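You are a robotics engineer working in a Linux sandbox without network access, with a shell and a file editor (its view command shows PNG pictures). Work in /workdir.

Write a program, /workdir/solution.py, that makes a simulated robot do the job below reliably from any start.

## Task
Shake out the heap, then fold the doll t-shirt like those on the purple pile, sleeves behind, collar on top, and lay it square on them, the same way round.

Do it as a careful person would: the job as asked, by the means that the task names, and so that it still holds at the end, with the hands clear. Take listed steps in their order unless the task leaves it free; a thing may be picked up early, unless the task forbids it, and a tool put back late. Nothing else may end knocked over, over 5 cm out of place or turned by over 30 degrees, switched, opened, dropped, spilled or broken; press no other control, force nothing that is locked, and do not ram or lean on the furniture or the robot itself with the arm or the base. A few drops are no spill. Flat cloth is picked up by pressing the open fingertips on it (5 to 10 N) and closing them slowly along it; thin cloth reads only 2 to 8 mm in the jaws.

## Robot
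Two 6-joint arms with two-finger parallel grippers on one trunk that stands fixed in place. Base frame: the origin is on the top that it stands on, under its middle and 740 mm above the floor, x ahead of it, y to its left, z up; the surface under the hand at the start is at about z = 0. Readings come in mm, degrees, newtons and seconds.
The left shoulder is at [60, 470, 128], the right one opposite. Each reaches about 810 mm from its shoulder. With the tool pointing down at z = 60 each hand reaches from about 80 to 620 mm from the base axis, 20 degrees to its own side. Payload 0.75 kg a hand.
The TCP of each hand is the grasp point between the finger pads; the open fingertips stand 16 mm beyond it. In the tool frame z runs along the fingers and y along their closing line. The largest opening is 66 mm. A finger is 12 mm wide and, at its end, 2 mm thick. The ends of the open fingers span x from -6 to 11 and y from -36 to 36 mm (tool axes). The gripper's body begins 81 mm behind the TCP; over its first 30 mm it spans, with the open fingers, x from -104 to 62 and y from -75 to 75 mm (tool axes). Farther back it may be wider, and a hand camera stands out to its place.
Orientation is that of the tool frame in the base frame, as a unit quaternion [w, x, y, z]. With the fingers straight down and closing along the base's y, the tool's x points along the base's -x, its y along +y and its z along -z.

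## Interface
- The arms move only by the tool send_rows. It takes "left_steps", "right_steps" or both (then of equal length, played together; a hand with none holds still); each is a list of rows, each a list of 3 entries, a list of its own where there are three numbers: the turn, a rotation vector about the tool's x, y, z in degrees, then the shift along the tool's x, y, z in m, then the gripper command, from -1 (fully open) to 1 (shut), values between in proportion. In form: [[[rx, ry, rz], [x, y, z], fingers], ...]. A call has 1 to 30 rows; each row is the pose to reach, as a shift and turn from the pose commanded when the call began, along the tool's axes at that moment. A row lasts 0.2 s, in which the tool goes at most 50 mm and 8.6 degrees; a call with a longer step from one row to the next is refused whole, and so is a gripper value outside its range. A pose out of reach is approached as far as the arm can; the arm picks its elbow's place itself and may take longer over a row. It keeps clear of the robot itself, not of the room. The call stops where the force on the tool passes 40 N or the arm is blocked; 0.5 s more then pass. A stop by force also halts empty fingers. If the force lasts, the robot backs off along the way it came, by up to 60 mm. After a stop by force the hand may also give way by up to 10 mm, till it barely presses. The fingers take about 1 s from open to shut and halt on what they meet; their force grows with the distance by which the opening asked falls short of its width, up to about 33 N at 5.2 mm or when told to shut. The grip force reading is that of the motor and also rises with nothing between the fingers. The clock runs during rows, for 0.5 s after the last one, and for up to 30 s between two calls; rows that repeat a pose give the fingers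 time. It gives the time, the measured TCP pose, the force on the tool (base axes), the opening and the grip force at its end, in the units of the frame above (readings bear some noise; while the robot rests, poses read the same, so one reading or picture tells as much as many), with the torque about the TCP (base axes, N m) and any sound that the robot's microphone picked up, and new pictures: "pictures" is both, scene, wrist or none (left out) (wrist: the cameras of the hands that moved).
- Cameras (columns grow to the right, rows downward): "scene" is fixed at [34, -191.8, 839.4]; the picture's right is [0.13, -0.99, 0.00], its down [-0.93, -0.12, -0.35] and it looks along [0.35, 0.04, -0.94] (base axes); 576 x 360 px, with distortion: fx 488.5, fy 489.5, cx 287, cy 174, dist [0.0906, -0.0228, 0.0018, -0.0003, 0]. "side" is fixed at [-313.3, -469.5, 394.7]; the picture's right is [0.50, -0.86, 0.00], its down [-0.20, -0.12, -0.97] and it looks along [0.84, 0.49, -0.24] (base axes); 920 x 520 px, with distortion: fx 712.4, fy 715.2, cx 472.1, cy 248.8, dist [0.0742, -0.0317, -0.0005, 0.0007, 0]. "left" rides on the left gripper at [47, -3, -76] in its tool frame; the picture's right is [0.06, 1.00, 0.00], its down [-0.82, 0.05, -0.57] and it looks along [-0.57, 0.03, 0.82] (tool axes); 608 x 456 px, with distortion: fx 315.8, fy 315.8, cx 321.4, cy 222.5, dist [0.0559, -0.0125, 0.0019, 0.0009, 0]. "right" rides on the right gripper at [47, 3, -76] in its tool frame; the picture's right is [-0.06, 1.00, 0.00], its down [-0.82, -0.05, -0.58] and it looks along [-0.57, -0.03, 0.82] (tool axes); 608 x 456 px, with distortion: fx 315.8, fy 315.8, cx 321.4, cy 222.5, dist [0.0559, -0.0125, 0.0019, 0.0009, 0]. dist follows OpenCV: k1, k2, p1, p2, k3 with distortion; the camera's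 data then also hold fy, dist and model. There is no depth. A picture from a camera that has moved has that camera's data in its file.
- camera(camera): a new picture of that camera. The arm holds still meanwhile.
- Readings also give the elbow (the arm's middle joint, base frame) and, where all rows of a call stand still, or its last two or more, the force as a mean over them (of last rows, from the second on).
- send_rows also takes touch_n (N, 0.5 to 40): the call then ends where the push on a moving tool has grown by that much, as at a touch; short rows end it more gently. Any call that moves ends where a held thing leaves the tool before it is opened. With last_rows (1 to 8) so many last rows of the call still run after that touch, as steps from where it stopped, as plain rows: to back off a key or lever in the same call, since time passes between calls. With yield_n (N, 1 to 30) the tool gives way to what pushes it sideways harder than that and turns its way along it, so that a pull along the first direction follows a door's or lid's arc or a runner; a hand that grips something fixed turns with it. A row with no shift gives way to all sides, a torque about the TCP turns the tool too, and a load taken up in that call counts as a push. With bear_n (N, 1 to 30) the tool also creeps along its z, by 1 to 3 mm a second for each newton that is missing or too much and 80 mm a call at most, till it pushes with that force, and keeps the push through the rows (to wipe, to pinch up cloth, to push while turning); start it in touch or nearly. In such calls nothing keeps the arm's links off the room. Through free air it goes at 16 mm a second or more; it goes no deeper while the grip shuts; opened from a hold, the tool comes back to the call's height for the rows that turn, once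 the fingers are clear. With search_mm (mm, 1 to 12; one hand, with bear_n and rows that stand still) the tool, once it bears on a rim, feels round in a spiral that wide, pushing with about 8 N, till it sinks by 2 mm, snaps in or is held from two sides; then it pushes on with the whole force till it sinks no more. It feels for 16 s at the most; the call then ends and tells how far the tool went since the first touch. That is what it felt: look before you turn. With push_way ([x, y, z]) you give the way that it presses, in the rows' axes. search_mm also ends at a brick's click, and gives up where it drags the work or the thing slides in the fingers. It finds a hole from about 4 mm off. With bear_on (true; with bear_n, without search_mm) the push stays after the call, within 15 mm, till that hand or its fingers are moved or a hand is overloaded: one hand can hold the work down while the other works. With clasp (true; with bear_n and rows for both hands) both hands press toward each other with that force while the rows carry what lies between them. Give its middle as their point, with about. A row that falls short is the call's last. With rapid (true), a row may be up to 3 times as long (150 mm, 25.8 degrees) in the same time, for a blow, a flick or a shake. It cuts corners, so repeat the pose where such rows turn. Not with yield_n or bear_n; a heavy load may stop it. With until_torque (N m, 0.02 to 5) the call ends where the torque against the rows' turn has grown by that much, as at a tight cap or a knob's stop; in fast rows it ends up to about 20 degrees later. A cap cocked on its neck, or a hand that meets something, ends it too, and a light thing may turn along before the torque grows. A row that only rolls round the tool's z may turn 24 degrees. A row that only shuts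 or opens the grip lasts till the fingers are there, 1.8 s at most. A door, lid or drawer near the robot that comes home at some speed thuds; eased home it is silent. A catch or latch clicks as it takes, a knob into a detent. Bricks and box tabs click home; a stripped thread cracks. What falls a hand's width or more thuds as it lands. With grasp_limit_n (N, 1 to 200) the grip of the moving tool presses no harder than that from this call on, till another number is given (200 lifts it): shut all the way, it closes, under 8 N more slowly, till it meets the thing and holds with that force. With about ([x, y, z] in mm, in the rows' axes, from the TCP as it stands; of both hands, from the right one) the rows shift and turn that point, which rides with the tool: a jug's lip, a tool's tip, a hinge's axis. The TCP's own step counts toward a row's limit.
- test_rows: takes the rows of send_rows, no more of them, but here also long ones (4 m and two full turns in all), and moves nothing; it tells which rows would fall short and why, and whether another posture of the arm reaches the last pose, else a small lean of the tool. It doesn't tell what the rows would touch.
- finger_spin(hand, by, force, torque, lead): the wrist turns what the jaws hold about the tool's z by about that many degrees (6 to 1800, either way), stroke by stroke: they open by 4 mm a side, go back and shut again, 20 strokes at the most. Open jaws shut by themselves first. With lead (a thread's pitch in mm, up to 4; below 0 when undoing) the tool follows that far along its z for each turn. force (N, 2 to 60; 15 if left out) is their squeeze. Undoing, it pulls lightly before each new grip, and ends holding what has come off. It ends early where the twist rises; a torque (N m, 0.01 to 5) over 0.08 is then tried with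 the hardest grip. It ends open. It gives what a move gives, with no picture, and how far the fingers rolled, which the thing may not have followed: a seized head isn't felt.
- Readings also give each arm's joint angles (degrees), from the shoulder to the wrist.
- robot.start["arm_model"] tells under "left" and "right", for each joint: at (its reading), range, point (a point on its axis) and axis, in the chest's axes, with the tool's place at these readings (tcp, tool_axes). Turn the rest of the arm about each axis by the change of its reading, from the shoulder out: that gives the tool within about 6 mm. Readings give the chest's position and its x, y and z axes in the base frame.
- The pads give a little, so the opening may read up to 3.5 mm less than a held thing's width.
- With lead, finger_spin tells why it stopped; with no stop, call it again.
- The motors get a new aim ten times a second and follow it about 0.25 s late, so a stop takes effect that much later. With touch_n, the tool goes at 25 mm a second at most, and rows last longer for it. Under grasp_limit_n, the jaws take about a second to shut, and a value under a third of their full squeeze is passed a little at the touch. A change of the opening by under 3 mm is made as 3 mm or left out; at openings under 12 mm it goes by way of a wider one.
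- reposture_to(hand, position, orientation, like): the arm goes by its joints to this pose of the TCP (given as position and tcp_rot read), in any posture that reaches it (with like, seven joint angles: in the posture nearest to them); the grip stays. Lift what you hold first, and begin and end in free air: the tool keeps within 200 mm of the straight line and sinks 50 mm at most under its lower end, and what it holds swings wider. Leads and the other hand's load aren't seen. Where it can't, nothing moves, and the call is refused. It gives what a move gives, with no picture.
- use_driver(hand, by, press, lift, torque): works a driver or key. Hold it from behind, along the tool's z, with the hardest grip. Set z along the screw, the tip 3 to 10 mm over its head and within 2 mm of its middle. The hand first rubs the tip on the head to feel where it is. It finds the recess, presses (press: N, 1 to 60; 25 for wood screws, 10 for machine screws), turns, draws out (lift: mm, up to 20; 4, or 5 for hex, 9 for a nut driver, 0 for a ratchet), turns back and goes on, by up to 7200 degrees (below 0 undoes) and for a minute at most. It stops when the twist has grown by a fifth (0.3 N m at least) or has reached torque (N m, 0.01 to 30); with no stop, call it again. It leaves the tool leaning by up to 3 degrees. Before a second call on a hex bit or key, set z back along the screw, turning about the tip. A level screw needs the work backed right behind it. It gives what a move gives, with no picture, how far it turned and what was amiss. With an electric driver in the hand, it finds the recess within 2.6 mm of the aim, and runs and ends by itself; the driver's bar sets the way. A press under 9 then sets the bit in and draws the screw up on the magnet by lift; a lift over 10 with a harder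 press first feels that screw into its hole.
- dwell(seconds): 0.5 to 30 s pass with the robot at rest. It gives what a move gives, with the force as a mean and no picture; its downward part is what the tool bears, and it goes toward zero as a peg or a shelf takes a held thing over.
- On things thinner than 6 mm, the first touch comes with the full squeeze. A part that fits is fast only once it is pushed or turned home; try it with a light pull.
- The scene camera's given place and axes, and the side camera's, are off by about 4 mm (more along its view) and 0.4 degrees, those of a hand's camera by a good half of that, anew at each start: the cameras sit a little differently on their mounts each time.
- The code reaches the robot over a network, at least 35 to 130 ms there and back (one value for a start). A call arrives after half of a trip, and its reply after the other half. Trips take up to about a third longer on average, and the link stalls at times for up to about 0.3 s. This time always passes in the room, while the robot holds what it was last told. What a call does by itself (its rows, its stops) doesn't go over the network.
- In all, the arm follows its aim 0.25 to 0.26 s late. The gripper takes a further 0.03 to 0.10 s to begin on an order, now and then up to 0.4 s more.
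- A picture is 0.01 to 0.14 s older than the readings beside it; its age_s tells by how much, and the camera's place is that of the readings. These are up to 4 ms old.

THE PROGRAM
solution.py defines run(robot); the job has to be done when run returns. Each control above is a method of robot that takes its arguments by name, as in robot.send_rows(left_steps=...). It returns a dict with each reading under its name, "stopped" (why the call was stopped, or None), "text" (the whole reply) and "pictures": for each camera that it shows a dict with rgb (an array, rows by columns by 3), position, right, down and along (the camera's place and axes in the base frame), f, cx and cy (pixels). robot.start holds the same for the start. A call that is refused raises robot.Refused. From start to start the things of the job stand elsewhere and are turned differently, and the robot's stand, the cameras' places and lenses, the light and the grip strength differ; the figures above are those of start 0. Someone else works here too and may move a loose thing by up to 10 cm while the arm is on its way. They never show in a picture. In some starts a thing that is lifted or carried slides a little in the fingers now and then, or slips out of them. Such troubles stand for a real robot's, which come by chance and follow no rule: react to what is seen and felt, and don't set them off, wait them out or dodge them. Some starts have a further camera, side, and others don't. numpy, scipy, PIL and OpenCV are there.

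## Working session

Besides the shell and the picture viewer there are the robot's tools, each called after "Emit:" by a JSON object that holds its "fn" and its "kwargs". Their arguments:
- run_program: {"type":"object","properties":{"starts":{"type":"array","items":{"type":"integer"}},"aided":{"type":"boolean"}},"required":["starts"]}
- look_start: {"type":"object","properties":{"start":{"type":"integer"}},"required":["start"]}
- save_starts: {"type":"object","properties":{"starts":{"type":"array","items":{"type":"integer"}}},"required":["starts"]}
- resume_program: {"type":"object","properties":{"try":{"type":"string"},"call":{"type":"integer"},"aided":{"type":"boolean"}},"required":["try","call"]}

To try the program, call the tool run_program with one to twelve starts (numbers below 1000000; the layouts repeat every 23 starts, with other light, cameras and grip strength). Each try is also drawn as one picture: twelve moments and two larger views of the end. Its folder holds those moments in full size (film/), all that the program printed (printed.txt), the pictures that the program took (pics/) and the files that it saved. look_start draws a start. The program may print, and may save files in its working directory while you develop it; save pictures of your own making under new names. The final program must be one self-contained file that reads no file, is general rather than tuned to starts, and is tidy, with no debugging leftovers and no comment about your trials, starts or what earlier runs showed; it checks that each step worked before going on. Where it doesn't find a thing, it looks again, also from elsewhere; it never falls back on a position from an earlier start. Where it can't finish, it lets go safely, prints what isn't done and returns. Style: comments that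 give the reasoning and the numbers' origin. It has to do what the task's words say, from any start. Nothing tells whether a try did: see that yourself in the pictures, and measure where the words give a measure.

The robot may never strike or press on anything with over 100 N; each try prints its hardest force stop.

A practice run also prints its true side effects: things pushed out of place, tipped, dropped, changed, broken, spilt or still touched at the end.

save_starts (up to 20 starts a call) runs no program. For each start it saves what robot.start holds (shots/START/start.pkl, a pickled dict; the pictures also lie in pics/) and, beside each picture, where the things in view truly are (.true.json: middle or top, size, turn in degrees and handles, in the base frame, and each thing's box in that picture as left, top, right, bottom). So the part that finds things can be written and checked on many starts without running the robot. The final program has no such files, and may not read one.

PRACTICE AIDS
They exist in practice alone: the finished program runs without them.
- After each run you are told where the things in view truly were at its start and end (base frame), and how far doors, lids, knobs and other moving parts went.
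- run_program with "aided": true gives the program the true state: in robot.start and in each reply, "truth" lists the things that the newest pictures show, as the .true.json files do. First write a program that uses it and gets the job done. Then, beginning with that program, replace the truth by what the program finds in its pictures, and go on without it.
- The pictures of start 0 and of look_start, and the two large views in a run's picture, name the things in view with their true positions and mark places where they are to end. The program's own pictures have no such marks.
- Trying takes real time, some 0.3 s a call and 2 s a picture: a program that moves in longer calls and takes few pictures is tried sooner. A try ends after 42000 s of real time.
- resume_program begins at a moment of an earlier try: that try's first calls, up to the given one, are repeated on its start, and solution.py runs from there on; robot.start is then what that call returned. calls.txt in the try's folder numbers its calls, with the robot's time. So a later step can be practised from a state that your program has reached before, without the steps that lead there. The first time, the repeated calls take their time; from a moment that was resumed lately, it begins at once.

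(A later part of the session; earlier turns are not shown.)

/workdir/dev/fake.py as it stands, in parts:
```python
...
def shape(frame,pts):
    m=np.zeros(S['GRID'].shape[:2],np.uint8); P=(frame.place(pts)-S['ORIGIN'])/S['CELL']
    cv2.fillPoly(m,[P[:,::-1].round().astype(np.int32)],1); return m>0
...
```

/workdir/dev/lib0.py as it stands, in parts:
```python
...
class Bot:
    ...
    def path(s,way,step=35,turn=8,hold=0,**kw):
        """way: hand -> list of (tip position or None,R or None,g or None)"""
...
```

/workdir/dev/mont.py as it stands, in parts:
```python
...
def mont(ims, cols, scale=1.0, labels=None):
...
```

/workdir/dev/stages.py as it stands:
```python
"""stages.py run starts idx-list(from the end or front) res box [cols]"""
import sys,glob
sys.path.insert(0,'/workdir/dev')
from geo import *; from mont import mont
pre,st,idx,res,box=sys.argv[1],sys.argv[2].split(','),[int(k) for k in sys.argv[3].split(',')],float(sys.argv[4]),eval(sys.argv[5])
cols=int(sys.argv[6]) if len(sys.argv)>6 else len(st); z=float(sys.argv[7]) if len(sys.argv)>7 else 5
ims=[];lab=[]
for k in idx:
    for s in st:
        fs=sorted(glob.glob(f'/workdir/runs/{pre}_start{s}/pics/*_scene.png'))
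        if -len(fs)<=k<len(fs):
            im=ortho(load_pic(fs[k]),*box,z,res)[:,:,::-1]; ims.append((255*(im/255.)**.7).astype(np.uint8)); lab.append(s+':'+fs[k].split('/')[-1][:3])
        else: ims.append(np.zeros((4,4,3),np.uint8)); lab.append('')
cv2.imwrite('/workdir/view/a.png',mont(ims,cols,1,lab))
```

View /workdir/view/b.png

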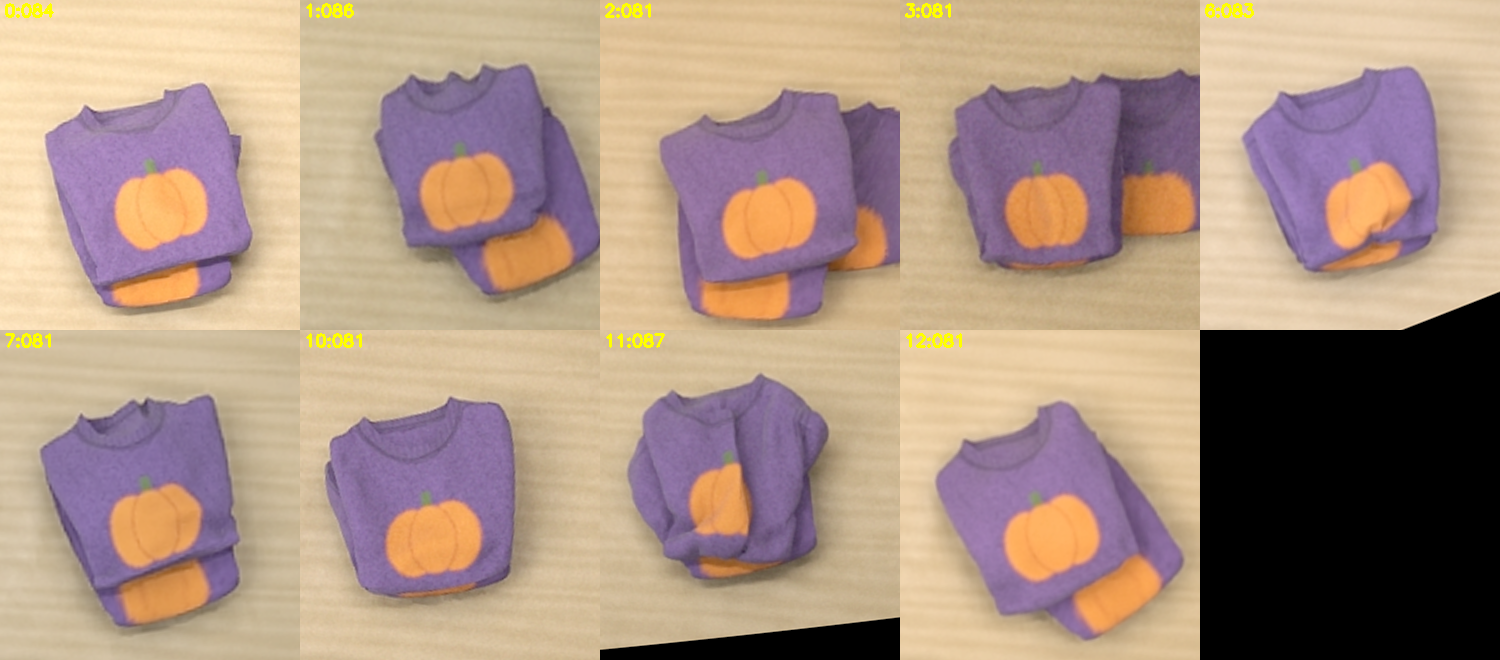

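View /workdir/view/a.png

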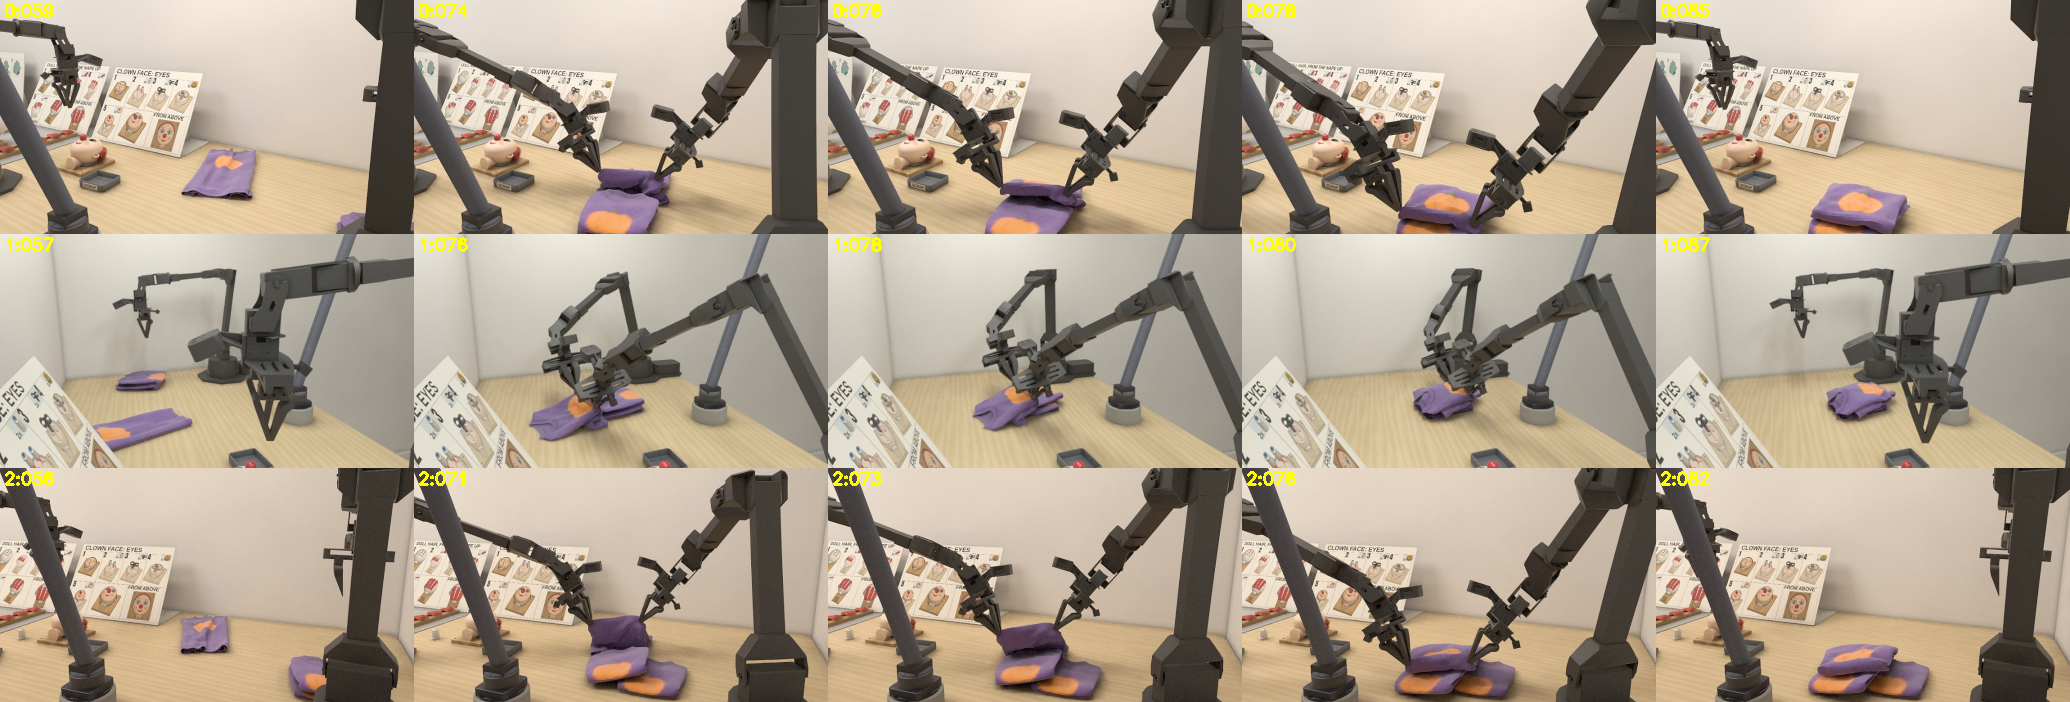

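```bash
cd /workdir; for s in 0 1 2 3 6 7; do echo S$s $(grep -h "^pressed\|^slid" runs/026_start$s/log.txt | head -2 | cut -d' ' -f1,4-12| tr '\n' ' '); done; for s in 4 5 8 0 1 11; do echo "--S$s"; sed -n '3,/^shaken\|HALT/p' runs/026_start$s/log.txt | grep -v "grasp right\|offset right" | cut -c1-130; done; python3 dev/stages.py 026 0,1,2,3,7,11 -1 1.2 "(150,540,-560,-180)" 6 20; cp view/a.png view/b.png; python3 - <<'E'
import sys,glob
sys.path.insert(0,'dev')
from geo import *; from mont import mont
ims=[];lab=[]
for s in (4,5,8,0,1,2,3,6):
    f=sorted(glob.glob(f'runs/026_start{s}/pics/*_left.png'))[1]
    im=cv2.imread(f)[40:400,120:520]; ims.append((255*(cv2.resize(im,(300,270),interpolation=cv2.INTER_AREA)/255.)**.7).astype(np.uint8)); lab.append(f'{s}')
b=cv2.imread('view/b.png'); a=mont(ims,8,1,lab); a=cv2.resize(a,(b.shape[1],a.shape[0]*b.shape[1]//a.shape[1]))
cv2.imwrite('view/a.png',np.vstack([b,a]))
E
```

```text
S0 pressed r [ 314 -486 33] e=[ 1 slid r [ 230 -147 33] e=[11 -9
S1 pressed r [ 399 -465 34] e=[1 2 slid r [ 248 -161 32] e=[12 -6
S2 pressed r [ 263 -435 35] e=[ 0 slid r [ 238 -150 32] e=[ 12
S3 pressed r [ 303 -436 35] e=[2 8 slid r [ 233 -133 30] e=[12
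S6 pressed r [ 390 -431 33] e=[-2 slid r [ 228 -140 32] e=[ 6
S7 pressed r [ 440 -418 32] e=[ 3 slid r [ 240 -137 31] e=[12 -8
--S4
 grasp left [254. -90.] -90.0 [ -0. -10.] 29.1
 offset left [-4. -0.] 97.6
pinch t=11.6 | l [267 -87   5] e=[14 -1  7] w=5.5 j=[  2  67 -22][-4 66 22] | r [ 398 -202    4] e=[-1  6  7] w=4.4 j=[-2 50 20][-
   TEXT stopped in row 12 (left hand): the held thing left the tool; the commanded pose is now the measured one
LOST t=15.0 | l [329  19   9] e=[0 0 0] w=0.0 j=[ 18  44 -47][-18  44  47] | r [ 361 -173  224] e=[0 0 0] w=4.1 j=[ 18  79 -50][ 1
HALT the shirt slipped
--S5
 grasp left [ 272. -106.] -110.0 [ -5.1 -14.1] 28.6
 offset left [ 4. -4.] 94.7
pinch t=17.4 | l [ 289 -108    4] e=[10 -1  7] w=3.8 j=[ 10  71 -47][-11  71  47] | r [ 402 -243    5] e=[0 4 7] w=3.5 j=[ 12  48 
   TEXT stopped in row 7 (left hand): the held thing left the tool; the commanded pose is now the measured one
LOST t=20.1 | l [331  23   8] e=[0 0 0] w=0.0 j=[ 19  44 -49][-19  43  50] | r [ 364 -173  232] e=[0 0 0] w=3.2 j=[ 19  79 -56][ 1
HALT the shirt slipped
--S8
 grasp left [326. -50.] -110.0 [-1.7 -4.7] 28.7
 offset left [-4. -4.] 89.9
pinch t=11.3 | l [332 -51   2] e=[8 1 7] w=3.6 j=[  3  77 -49][-4 77 49] | r [ 450 -189    3] e=[0 4 7] w=4.6 j=[ 17  55 -80][ 17 
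   TEXT stopped in row 7 (right hand): the held thing left the tool; the commanded pose is now the measured one
LOST t=13.9 | l [332  27   9] e=[0 0 0] w=3.6 j=[ 18  44 -49][-18  44  49] | r [ 367 -171  231] e=[0 0 0] w=0.0 j=[ 19  80 -57][ 1
HALT the shirt slipped
--S0
 grasp left [330. -66.] -10.0 [14.8 -2.6] 28.4
 offset left [4. 4.] 97.8
   TEXT stopped in row 8 (left hand): the held thing left the tool; the commanded pose is now the measured one
pinch t=16.9 | l [336 -65   0] e=[ 3 -4  7] w=3.4 j=[-14  68  61][ 14  68 -61] | r [ 505 -153    3] e=[1 2 7] w=4.4 j=[ 1 81  5][ 
shaken t=26.9 | l [323 129 369] e=[  3   2 -11] w=3.4 j=[ 19  90 -42][-18  92  41] | r [ 318 -217  374] e=[-2  0 -6] w=3.1 j=[ 21 
--S1
 grasp left [ 312. -122.] -40.0 [ 19.2 -16.1] 28.9
 offset left [-4.  6.] 93.4
pinch t=13.0 | l [ 307 -121    6] e=[  0 -13   7] w=4.3 j=[-16  51  39][ 16  52 -39] | r [ 418 -270    2] e=[1 3 7] w=3.5 j=[-5 49
shaken t=23.6 | l [327 128 367] e=[  7   1 -13] w=3.8 j=[ 19  90 -43][-18  92  41] | r [ 320 -211  373] e=[ 0  6 -7] w=3.4 j=[ 20 
--S11
 grasp left [ 386. -114.] -50.0 [ 19.3 -23. ] 30.0
 offset left [-4. -0.] 89.0
pinch t=17.4 | l [ 377 -122    6] e=[ -4 -16   7] w=3.7 j=[-9 43 18][  9  44 -18] | r [ 451 -275    3] e=[0 2 7] w=0.7 j=[-4 51 40
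pinch t=23.9 | r [ 447 -266    5] e=[-1  6  7] w=1.7 j=[-4 52 41][-4 52 41]
shaken t=34.7 | l [324 125 363] e=[  4  -2 -17] w=3.4 j=[ 19  89 -42][-18  92  41] | r [ 318 -215  376] e=[-2  2 -4] w=1.7 j=[ 20 
```

View /workdir/view/a.png

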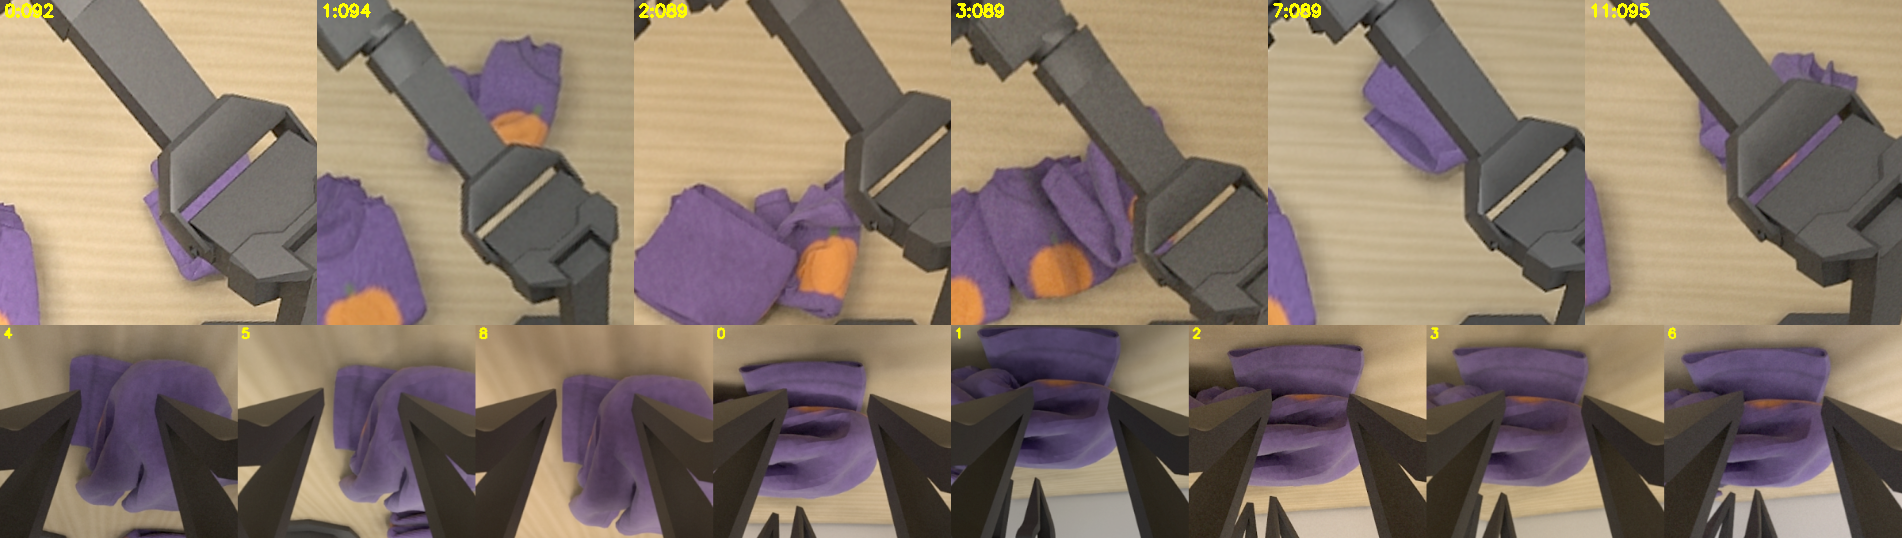

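```bash
cd /workdir; ls dev; wc -l dev/*.py solution.py
```

```text
build.sh
core.py
core_old.py
dbg.py
e1.py
e2.py
e3.py
e4.py
e5.py
e6.py
e7.py
e8.py
e9.py
f1.py
f3.py
f4.py
f7.py
f8.py
fake.py
geo.py
job.py
job_014.py
lib0.py
list.py
mont.py
sheet.py
show.py
stages.py
t1.py
x1.py
x2.py
x3.py
x4.py
x5.py
x6.py
x7.py
x8.py
   384 dev/core.py
   301 dev/core_old.py
    35 dev/dbg.py
    20 dev/e1.py
    12 dev/e2.py
    18 dev/e3.py
    12 dev/e4.py
    68 dev/e5.py
   111 dev/e6.py
    29 dev/e7.py
    78 dev/e8.py
   108 dev/e9.py
     8 dev/f1.py
    14 dev/f3.py
     5 dev/f4.py
    18 dev/f7.py
    14 dev/f8.py
    28 dev/fake.py
    30 dev/geo.py
   129 dev/job.py
   234 dev/job_014.py
   105 dev/lib0.py
    19 dev/list.py
    14 dev/mont.py
    14 dev/sheet.py
    17 dev/show.py
    14 dev/stages.py
    15 dev/t1.py
   122 dev/x1.py
    29 dev/x2.py
   154 dev/x3.py
   151 dev/x4.py
   149 dev/x5.py
   147 dev/x6.py
   183 dev/x7.py
   172 dev/x8.py
   720 solution.py
  3681 total
```

```bash
cd /workdir; cat dev/core.py
```

```text
from collections import namedtuple

import cv2
import numpy as np
from scipy.spatial.transform import Rotation as Rot

HANDS = ('left', 'right')
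TIP = 16.0
UP = np.array([0.0, 0.0, 1.0])
UPPER_ARM, FOREARM, HAND = 306.0, 300.0, 216.0
SHOULDER = {'left': np.array([60.0, 470.0, 128.0]), 'right': np.array([60.0, -470.0, 128.0])}
HAND_BALLS = np.array([[0, 0, -20, 18], [0, 20, -60, 25], [0, -20, -60, 25], [0, 48, -108, 30], [0, -48, -108, 30],
                       [0, 0, -115, 42], [52, 0, -92, 18], [-95, 0, -135, 38], [0, 0, -170, 42], [0, 0, -216, 48]], float)


def unit(deg):
    return np.array([np.cos(np.radians(deg)), np.sin(np.radians(deg))])


def heading(v):
    return float(np.degrees(np.arctan2(v[1], v[0])))


def wrap(deg):
    return (deg + 180.0) % 360.0 - 180.0


def at(xy, z):
    return np.array([xy[0], xy[1], float(z)])


def radial(hand, xy):
    return heading(np.asarray(xy[:2]) - SHOULDER[hand][:2])


def leaning(lean):
    return cv2.Rodrigues(np.radians([lean[1], -lean[0], 0.0]))[0]


class Pose(namedtuple('Pose', 'tip yaw lean width')):
    @property
    def axes(self):
        c, s = unit(self.yaw)
        return leaning(self.lean) @ np.array([[-c, -s, 0.0], [-s, c, 0.0], [0.0, 0.0, -1.0]])

    def but(self, **changes):
        return self._replace(**changes)

    def shifted(self, xy, z=0.0):
        return self.but(tip=self.tip + at(xy, z))

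    def toward(self, other, part):
        return Pose(*(a + part * (b - a) for a, b in zip(self[:3], other[:3])), other.width)


UPRIGHT = np.zeros(2)
STILL = np.zeros(2)


def elbow_of(hand, wrist):
    d = wrist - SHOULDER[hand]
    r, span = np.hypot(d[0], d[1]), np.linalg.norm(d)
    cosine = (span ** 2 + UPPER_ARM ** 2 - FOREARM ** 2) / (2 * span * UPPER_ARM)
    rise = np.arctan2(d[2], r) + np.arccos(np.clip(cosine, -1, 1))
    return SHOULDER[hand] + UPPER_ARM * at(d[:2] / r * np.cos(rise), np.sin(rise))


def wrist_angles(hand, pose):
    """Forearm roll, wrist bend and tool roll in degrees, and how far the tool dips under the forearm's line."""
    _, closing, along = pose.axes.T
    wrist = pose.tip - HAND * along
    forearm = (wrist - elbow_of(hand, wrist)) / FOREARM
    hinge = at(unit(radial(hand, wrist) + 90.0), 0.0)
    dip, swerve = along @ np.cross(hinge, forearm), along @ hinge
    hinge = np.cross(forearm, along)
    return np.degrees([np.arctan2(swerve, dip), np.arccos(np.clip(along @ forearm, -1, 1)),
                       np.arctan2(np.cross(hinge, closing) @ along, hinge @ closing), np.arcsin(np.clip(dip, -1, 1))])


def strain(hand, pose):
    """0 where the arm takes the pose with ease, else roughly mm beyond."""
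    axes = pose.axes
    wrist = pose.tip - HAND * axes[:, 2]
    elbow = elbow_of(hand, wrist)
    _, bend, _, dip = wrist_angles(hand, pose)
    lowest = (pose.tip[2] + HAND_BALLS[3:, :3] @ axes[2] - HAND_BALLS[3:, 3]).min()
    excess = (np.linalg.norm(wrist - SHOULDER[hand]) - 585.0, 4.0 * (bend - 120.0), 4.0 * (15.0 - dip), -512.0 - elbow[1],
              240.0 - elbow[2], 22.0 - lowest)
    return sum(max(0.0, e) for e in excess)


def eased(hand, pose):
    least = strain(hand, pose)
    best, outward = pose, unit(radial(hand, pose.tip))
    for extra in sorted(np.arange(-50.0, 76.0, 1.5), key=abs):
        if least == 0:
            break
        option = pose.but(lean=pose.lean + extra * outward)
        excess = strain(hand, option)
        if excess < least:
            least, best = excess, option
    return best


def balls(hand, pose):
    centres = pose.tip + HAND_BALLS[:, :3] @ pose.axes.T
    forearm = np.linspace(centres[-1], elbow_of(hand, centres[-1]), 5)[1:]
    return np.vstack([centres, forearm]), np.append(HAND_BALLS[:, 3], [38.0] * 4)


def clearance(left, right):
    (a, ra), (b, rb) = balls('left', left), balls('right', right)
    return (np.linalg.norm(a[:, None] - b, axis=-1) - ra[:, None] - rb).min()


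def room(hand, pose):
    centres, radii = balls(hand, pose)
    return min((np.hypot(centres[:, 0], centres[:, 1]) - radii).min() - 40.0, (centres[:, 1] - radii).min() + 630.0,
               690.0 - (centres[:, 0] + radii).max())


def rows_between(a, b, step, turn=8.0):
    (ra, rb) = a.axes, b.axes
    shift = np.linalg.norm(b.tip - a.tip - TIP * (rb[:, 2] - ra[:, 2]))
    return max(1, int(np.ceil(max(shift / step, np.degrees(Rot.from_matrix(ra.T @ rb).magnitude()) / turn))))


class Halt(Exception):
    pass


class Arms:
    def __init__(self, robot):
        self.robot = robot
        self.reading = dict(robot.start)
        self.pose = {hand: self.measured(hand) for hand in HANDS}

    def measured(self, hand):
        w, x, y, z = self.reading[hand + '_tcp_rot']
        axes = Rot.from_quat([x, y, z, w]).as_matrix()
        tip = np.array(self.reading[hand + '_position']) + TIP * axes[:, 2]
        lean = np.degrees(np.arccos(np.clip(-axes[2, 2], -1, 1))) * unit(heading(axes[:, 2]))
        yaw = heading(leaning(lean).T @ axes[:, 1]) - 90.0
        width = self.width(hand)
        return Pose(tip, radial(hand, tip) + wrap(yaw - radial(hand, tip)), lean, width if width > 14 else 0.0)

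    def width(self, hand):
        return self.reading[hand + '_grip_width']

    def picture(self, camera):
        reply = self.robot.camera(camera=camera)
        self.reading.update(reply)
        return reply['pictures'][camera]

    def play(self, rows, **options):
        audit(self, rows)
        for first in range(0, len(next(iter(rows.values()))), 30):
            batch = {hand: poses[first:first + 30] for hand, poses in rows.items()}
            steps = {}
            for hand, poses in batch.items():
                base = self.pose[hand].axes
                origin = self.pose[hand].tip - TIP * base[:, 2]
                steps[hand + '_steps'] = [
                    [np.degrees(Rot.from_matrix(base.T @ pose.axes).as_rotvec()).tolist(),
                     (base.T @ (pose.tip - TIP * pose.axes[:, 2] - origin) / 1000.0).tolist(),
                     float(np.clip(1.0 - pose.width / 33.0, -1, 1))] for pose in poses]
            reply = self.robot.send_rows(**steps, **options)
            self.reading.update(reply)
            note(reply)
            cut_short = reply['stopped'] or 'out of reach' in reply['text']
            for hand, poses in batch.items():
                self.pose[hand] = poses[-1]
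                if cut_short:
                    self.pose[hand] = self.measured(hand).but(width=poses[0].width)
                elif 'bear_n' in options:
                    self.pose[hand] = poses[-1].but(tip=at(poses[-1].tip, self.measured(hand).tip[2] - 7.0))
            if cut_short:
                return False
        return True

    def move(self, ways, step=45.0, rest=0, **options):
        legs = max(len(way) for way in ways.values())
        rows = {hand: [self.pose[hand]] for hand in ways}
        for leg in range(legs):
            start = {hand: rows[hand][-1] for hand in ways}
            goal = {hand: eased(hand, way[min(leg, len(way) - 1)]) for hand, way in ways.items()}
            count = max(max(rows_between(start[hand], goal[hand], 0.95 * step, 7.5),
                            int(abs(goal[hand].yaw - start[hand].yaw) / 7.5)) for hand in ways)
            for part in np.arange(1, count + 1) / count:
                last = {hand: rows[hand][-1] for hand in ways}
                aim = {hand: eased(hand, start[hand].toward(goal[hand], part)) for hand in ways}
                pieces = max(rows_between(last[hand], aim[hand], step, 8.4) for hand in ways)
                for hand in ways:
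                    rows[hand] += [last[hand].toward(aim[hand], (k + 1) / pieces) for k in range(pieces)]
        return self.play({hand: poses[1:] + poses[-1:] * rest for hand, poses in rows.items()}, **options)

    def pinch(self, sweeps, force=7.0):
        down = np.mean([self.pose[hand].axes.T @ -UP for hand in sweeps], axis=0)
        parts = [0.0] * 5 + [0.14, 0.28, 0.42, 0.56, 0.68] + [1.0] * 4
        rows = {hand: [self.pose[hand].shifted(part * sweep).but(width=(1 - part) * self.pose[hand].width) for part in parts]
                for hand, sweep in sweeps.items()}
        options = dict(bear_n=force, push_way=(down / np.linalg.norm(down)).tolist())
        if not self.play(rows, **options):
            self.play({hand: [self.pose[hand].but(width=0.0)] * 5 for hand in sweeps}, **options)


# ---------------------------------------------------------------- seeing
CELL = 2.0
ORIGIN = np.array([0.0, -660.0])
GRID = np.stack(np.meshgrid(np.arange(350) * CELL, np.arange(500) * CELL, indexing='ij'), -1) + ORIGIN


def project(picture, points):
    d = points - picture['position']
    depth = d @ picture['along']
    x, y = d @ picture['right'] / np.maximum(depth, 1), d @ picture['down'] / np.maximum(depth, 1)
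    k1, k2, p1, p2, k3 = picture.get('dist', np.zeros(5))
    r2 = np.minimum(x * x + y * y, 2.5)
    gain = 1 + r2 * (k1 + r2 * (k2 + r2 * k3))
    u = picture['cx'] + picture['f'] * (x * gain + 2 * p1 * x * y + p2 * (r2 + 2 * x * x))
    v = picture['cy'] + picture.get('fy', picture['f']) * (y * gain + p1 * (r2 + 2 * y * y) + 2 * p2 * x * y)
    return np.where(depth > 1, u, -1).astype(np.float32), v.astype(np.float32)


class View:
    def __init__(self, picture, height=3.0, grid=GRID):
        self.picture, self.grid = picture, grid
        u, v = project(picture, np.dstack([grid, np.full(grid.shape[:2], height)]))
        rgb = cv2.GaussianBlur(picture['rgb'].astype(np.float32), (0, 0), 0.6)
        self.rgb = cv2.remap(rgb, u, v, cv2.INTER_LINEAR)
        self.inside = (u >= 0) & (v >= 0) & (u <= rgb.shape[1] - 1) & (v <= rgb.shape[0] - 1)
        tone = np.log(self.rgb + 4.0)
        blue, red = tone[..., 2] - tone[..., 1], tone[..., 0] - tone[..., 1]
        self.purple = self.inside & (blue > 0.14) & (red > 0.08)
        self.orange = self.inside & (blue < -0.58) & (red > 0.4)
        self.cloth = self.purple | self.orange | (self.inside & (red > 0.36))
        self.wood = self.inside & ~self.cloth & (blue < -0.12) & (self.rgb[..., 1] > 60)


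def disc(mm):
    size = 2 * int(round(mm / CELL)) + 1
    return cv2.getStructuringElement(cv2.MORPH_ELLIPSE, (size, size))


def cell_of(xy):
    return tuple(np.clip(np.round((np.asarray(xy[:2]) - ORIGIN) / CELL).astype(int), 0, np.array(GRID.shape[:2]) - 1))


def patches(view):
    mask = cv2.morphologyEx(view.cloth.astype(np.uint8), cv2.MORPH_OPEN, disc(4))
    count, labels = cv2.connectedComponents(mask)
    found = []
    for k in range(1, count):
        patch = (labels == k).astype(np.uint8)
        if (view.purple & (patch > 0)).sum() * CELL ** 2 > 3000:
            cv2.drawContours(patch, cv2.findContours(patch, cv2.RETR_EXTERNAL, cv2.CHAIN_APPROX_NONE)[0], -1, 1, -1)
            found.append(patch > 0)
    return found


def outline(mask):
    contour = max(cv2.findContours(mask.astype(np.uint8), cv2.RETR_EXTERNAL, cv2.CHAIN_APPROX_NONE)[0], key=len)
    return contour[:, 0, ::-1] * CELL + ORIGIN


def depth_map(mask, known=True):
    inside, outside = (cv2.distanceTransform(m.astype(np.uint8), cv2.DIST_L2, 5) for m in (mask | np.logical_not(known), ~mask))
    return CELL * np.clip(np.where(mask, inside, -outside), -100, 100)


def hand_offset(picture, mask, xy):
    """Shift from where the map has the cloth to where the hand's camera sees it."""
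    view = View(picture)
    near = np.linalg.norm(GRID - xy[:2], axis=-1) < 55
    seen = (view.cloth.astype(np.float32) - view.wood) * near
    i, j = cell_of(xy)
    pad, reach = 30, 12
    seen = np.pad(seen, 60)[i + 60 - pad:i + 61 + pad, j + 60 - pad:j + 61 + pad]
    known = np.pad(np.clip(depth_map(mask) / 4.0, -1, 1), 60, constant_values=-1)
    known = known[i + 60 - pad - reach:i + 61 + pad + reach, j + 60 - pad - reach:j + 61 + pad + reach]
    score = cv2.matchTemplate(known.astype(np.float32), seen, cv2.TM_CCORR) / max(np.abs(seen).sum(), 1)
    shifts = -CELL * (np.stack(np.meshgrid(*[np.arange(-reach, reach + 1)] * 2, indexing='ij'), -1))
    best = np.unravel_index(np.argmax(score - 1.5e-4 * (shifts ** 2).sum(-1)), score.shape)
    return shifts[best], float(score[best])


def sample(field, points):
    index = np.clip(np.round((points - ORIGIN) / CELL).astype(int), 0, np.array(field.shape) - 1)
    return field[index[..., 0], index[..., 1]]


# ---------------------------------------------------------------- the shirt's pattern
NECK, SHOULDER_END, ARMPIT, HEM = (0.0, 41.0), (-33.0, 105.0), (-135.0, 128.0), (-338.0, 128.0)


def mirrored(points):
    return [(a, -b) for a, b in reversed(points)]


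def edge_points(*lines):
    """Points and outward normals along polylines that run anticlockwise round the cloth."""
    points, normals = [], []
    for line in lines:
        for a, b in zip(np.array(line[:-1], float), np.array(line[1:], float)):
            length = np.linalg.norm(b - a)
            count = max(2, int(length / 10))
            points += [a + (b - a) * (k + 0.5) / count for k in range(count)]
            normals += [np.array([b[1] - a[1], a[0] - b[0]]) / length] * count
    return np.array(points), np.array(normals)


YOKE_LINE = mirrored([(-9.0, 18.0), NECK, SHOULDER_END]) + [(-9.0, 18.0), NECK, SHOULDER_END]
HEM_LINE = [(-200.0, 128.0), HEM] + mirrored([(-200.0, 128.0), HEM])
YOKE, SKIRT, BODY = edge_points(YOKE_LINE), edge_points(HEM_LINE), edge_points(YOKE_LINE, HEM_LINE)


class Frame:
    def __init__(self, origin, angle):
        self.origin, self.angle = np.array(origin, float), wrap(angle)
        self.ahead, self.left = unit(angle), unit(angle + 90.0)

    def place(self, points):
        return self.origin + np.asarray(points, float) @ np.array([self.ahead, self.left])

    def toward(self, other, part):
        return Frame(self.origin + part * (other.origin - self.origin), self.angle + part * wrap(other.angle - self.angle))

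    def local(self, points):
        return (np.asarray(points, float) - self.origin) @ np.array([self.ahead, self.left]).T


def fit_edges(parts, centre, reach, angles):
    """The frame in which patterns best match their masks, and the mean misfit in mm.

    parts: (mask, known, pattern). The pattern's middle is sought within reach of centre.
    """
    anchor = parts[0][2][0].mean(0)
    probes = [(np.where(known, depth_map(mask, known), np.nan), np.vstack([points - 4 * normals, points + 4 * normals]) - anchor,
               np.repeat([4.0, -4.0], len(points))) for mask, known, (points, normals) in parts]

    def misfit(spots, angle):
        turning = np.array([unit(angle), unit(angle + 90.0)])
        errors = np.hstack([np.abs(sample(depth, spots[:, None] + points @ turning) - wanted) for depth, points, wanted in probes])
        return np.nan_to_num(np.minimum(errors, 15.0), nan=4.0).mean(1)

    def best_of(centre, reach, step, choices):
        spots = centre + np.stack(np.meshgrid(*[np.arange(-reach, reach + 0.1, step)] * 2), -1).reshape(-1, 2)
        table = np.array([misfit(spots, angle) for angle in choices])
        k, n = np.unravel_index(table.argmin(), table.shape)
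        return table[k, n], spots[n], choices[k]

    _, spot, angle = best_of(centre, reach, 7.0, angles)
    cost, spot, angle = best_of(spot, 9.0, 1.5, angle + np.arange(-6.0, 6.1, 1.0))
    return Frame(spot - anchor @ np.array([unit(angle), unit(angle + 90.0)]), angle), float(cost)


ALL_ROUND = np.arange(0.0, 360.0, 6.0)
PILE_SIDE = [(74.0, 15.0), (84.0, 38.0), (72.0, 52.0), (66.0, 72.0), (40.0, 80.0), (-66.0, 73.0), (-86.0, 59.0)]
PRINT_SIDE = [(-25.0, 28.0), (-45.0, 46.0), (-72.0, 46.0), (-86.0, 32.0)]


def ring(side):
    return edge_points(mirrored(side) + side + mirrored(side)[:1])


def fit_pile(view, patch):
    known = view.cloth | view.wood
    centre = GRID[patch].mean(0)
    wall = (view.picture['position'][:2] - centre) * 22.0 / view.picture['position'][2]
    top = patch & (sample(patch | ~known, GRID + wall))
    return fit_edges([(top, known, ring(PILE_SIDE)), (view.orange & patch, known, ring(PRINT_SIDE))], centre, 63.0, ALL_ROUND)


def fit_shirt(view, patch, pattern, angles=ALL_ROUND):
    cells = GRID[patch]
    return fit_edges([(patch, view.cloth | view.wood, pattern)], (cells.min(0) + cells.max(0)) / 2, 168.0 if pattern is not BODY else 70.0, angles)


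def fit_box(patch, angle):
    """The frame in the middle of the tightest box near this direction, and the box's length and width."""
    edge = outline(patch)
    spans = {a: np.percentile(Frame(STILL, a).local(edge), (4, 96), axis=0) for a in angle + np.arange(-25.0, 25.1, 1.0)}
    angle = min(spans, key=lambda a: np.prod(spans[a][1] - spans[a][0]))
    return Frame(Frame(STILL, angle).place(spans[angle].mean(0)), angle), spans[angle][1] - spans[angle][0]
```

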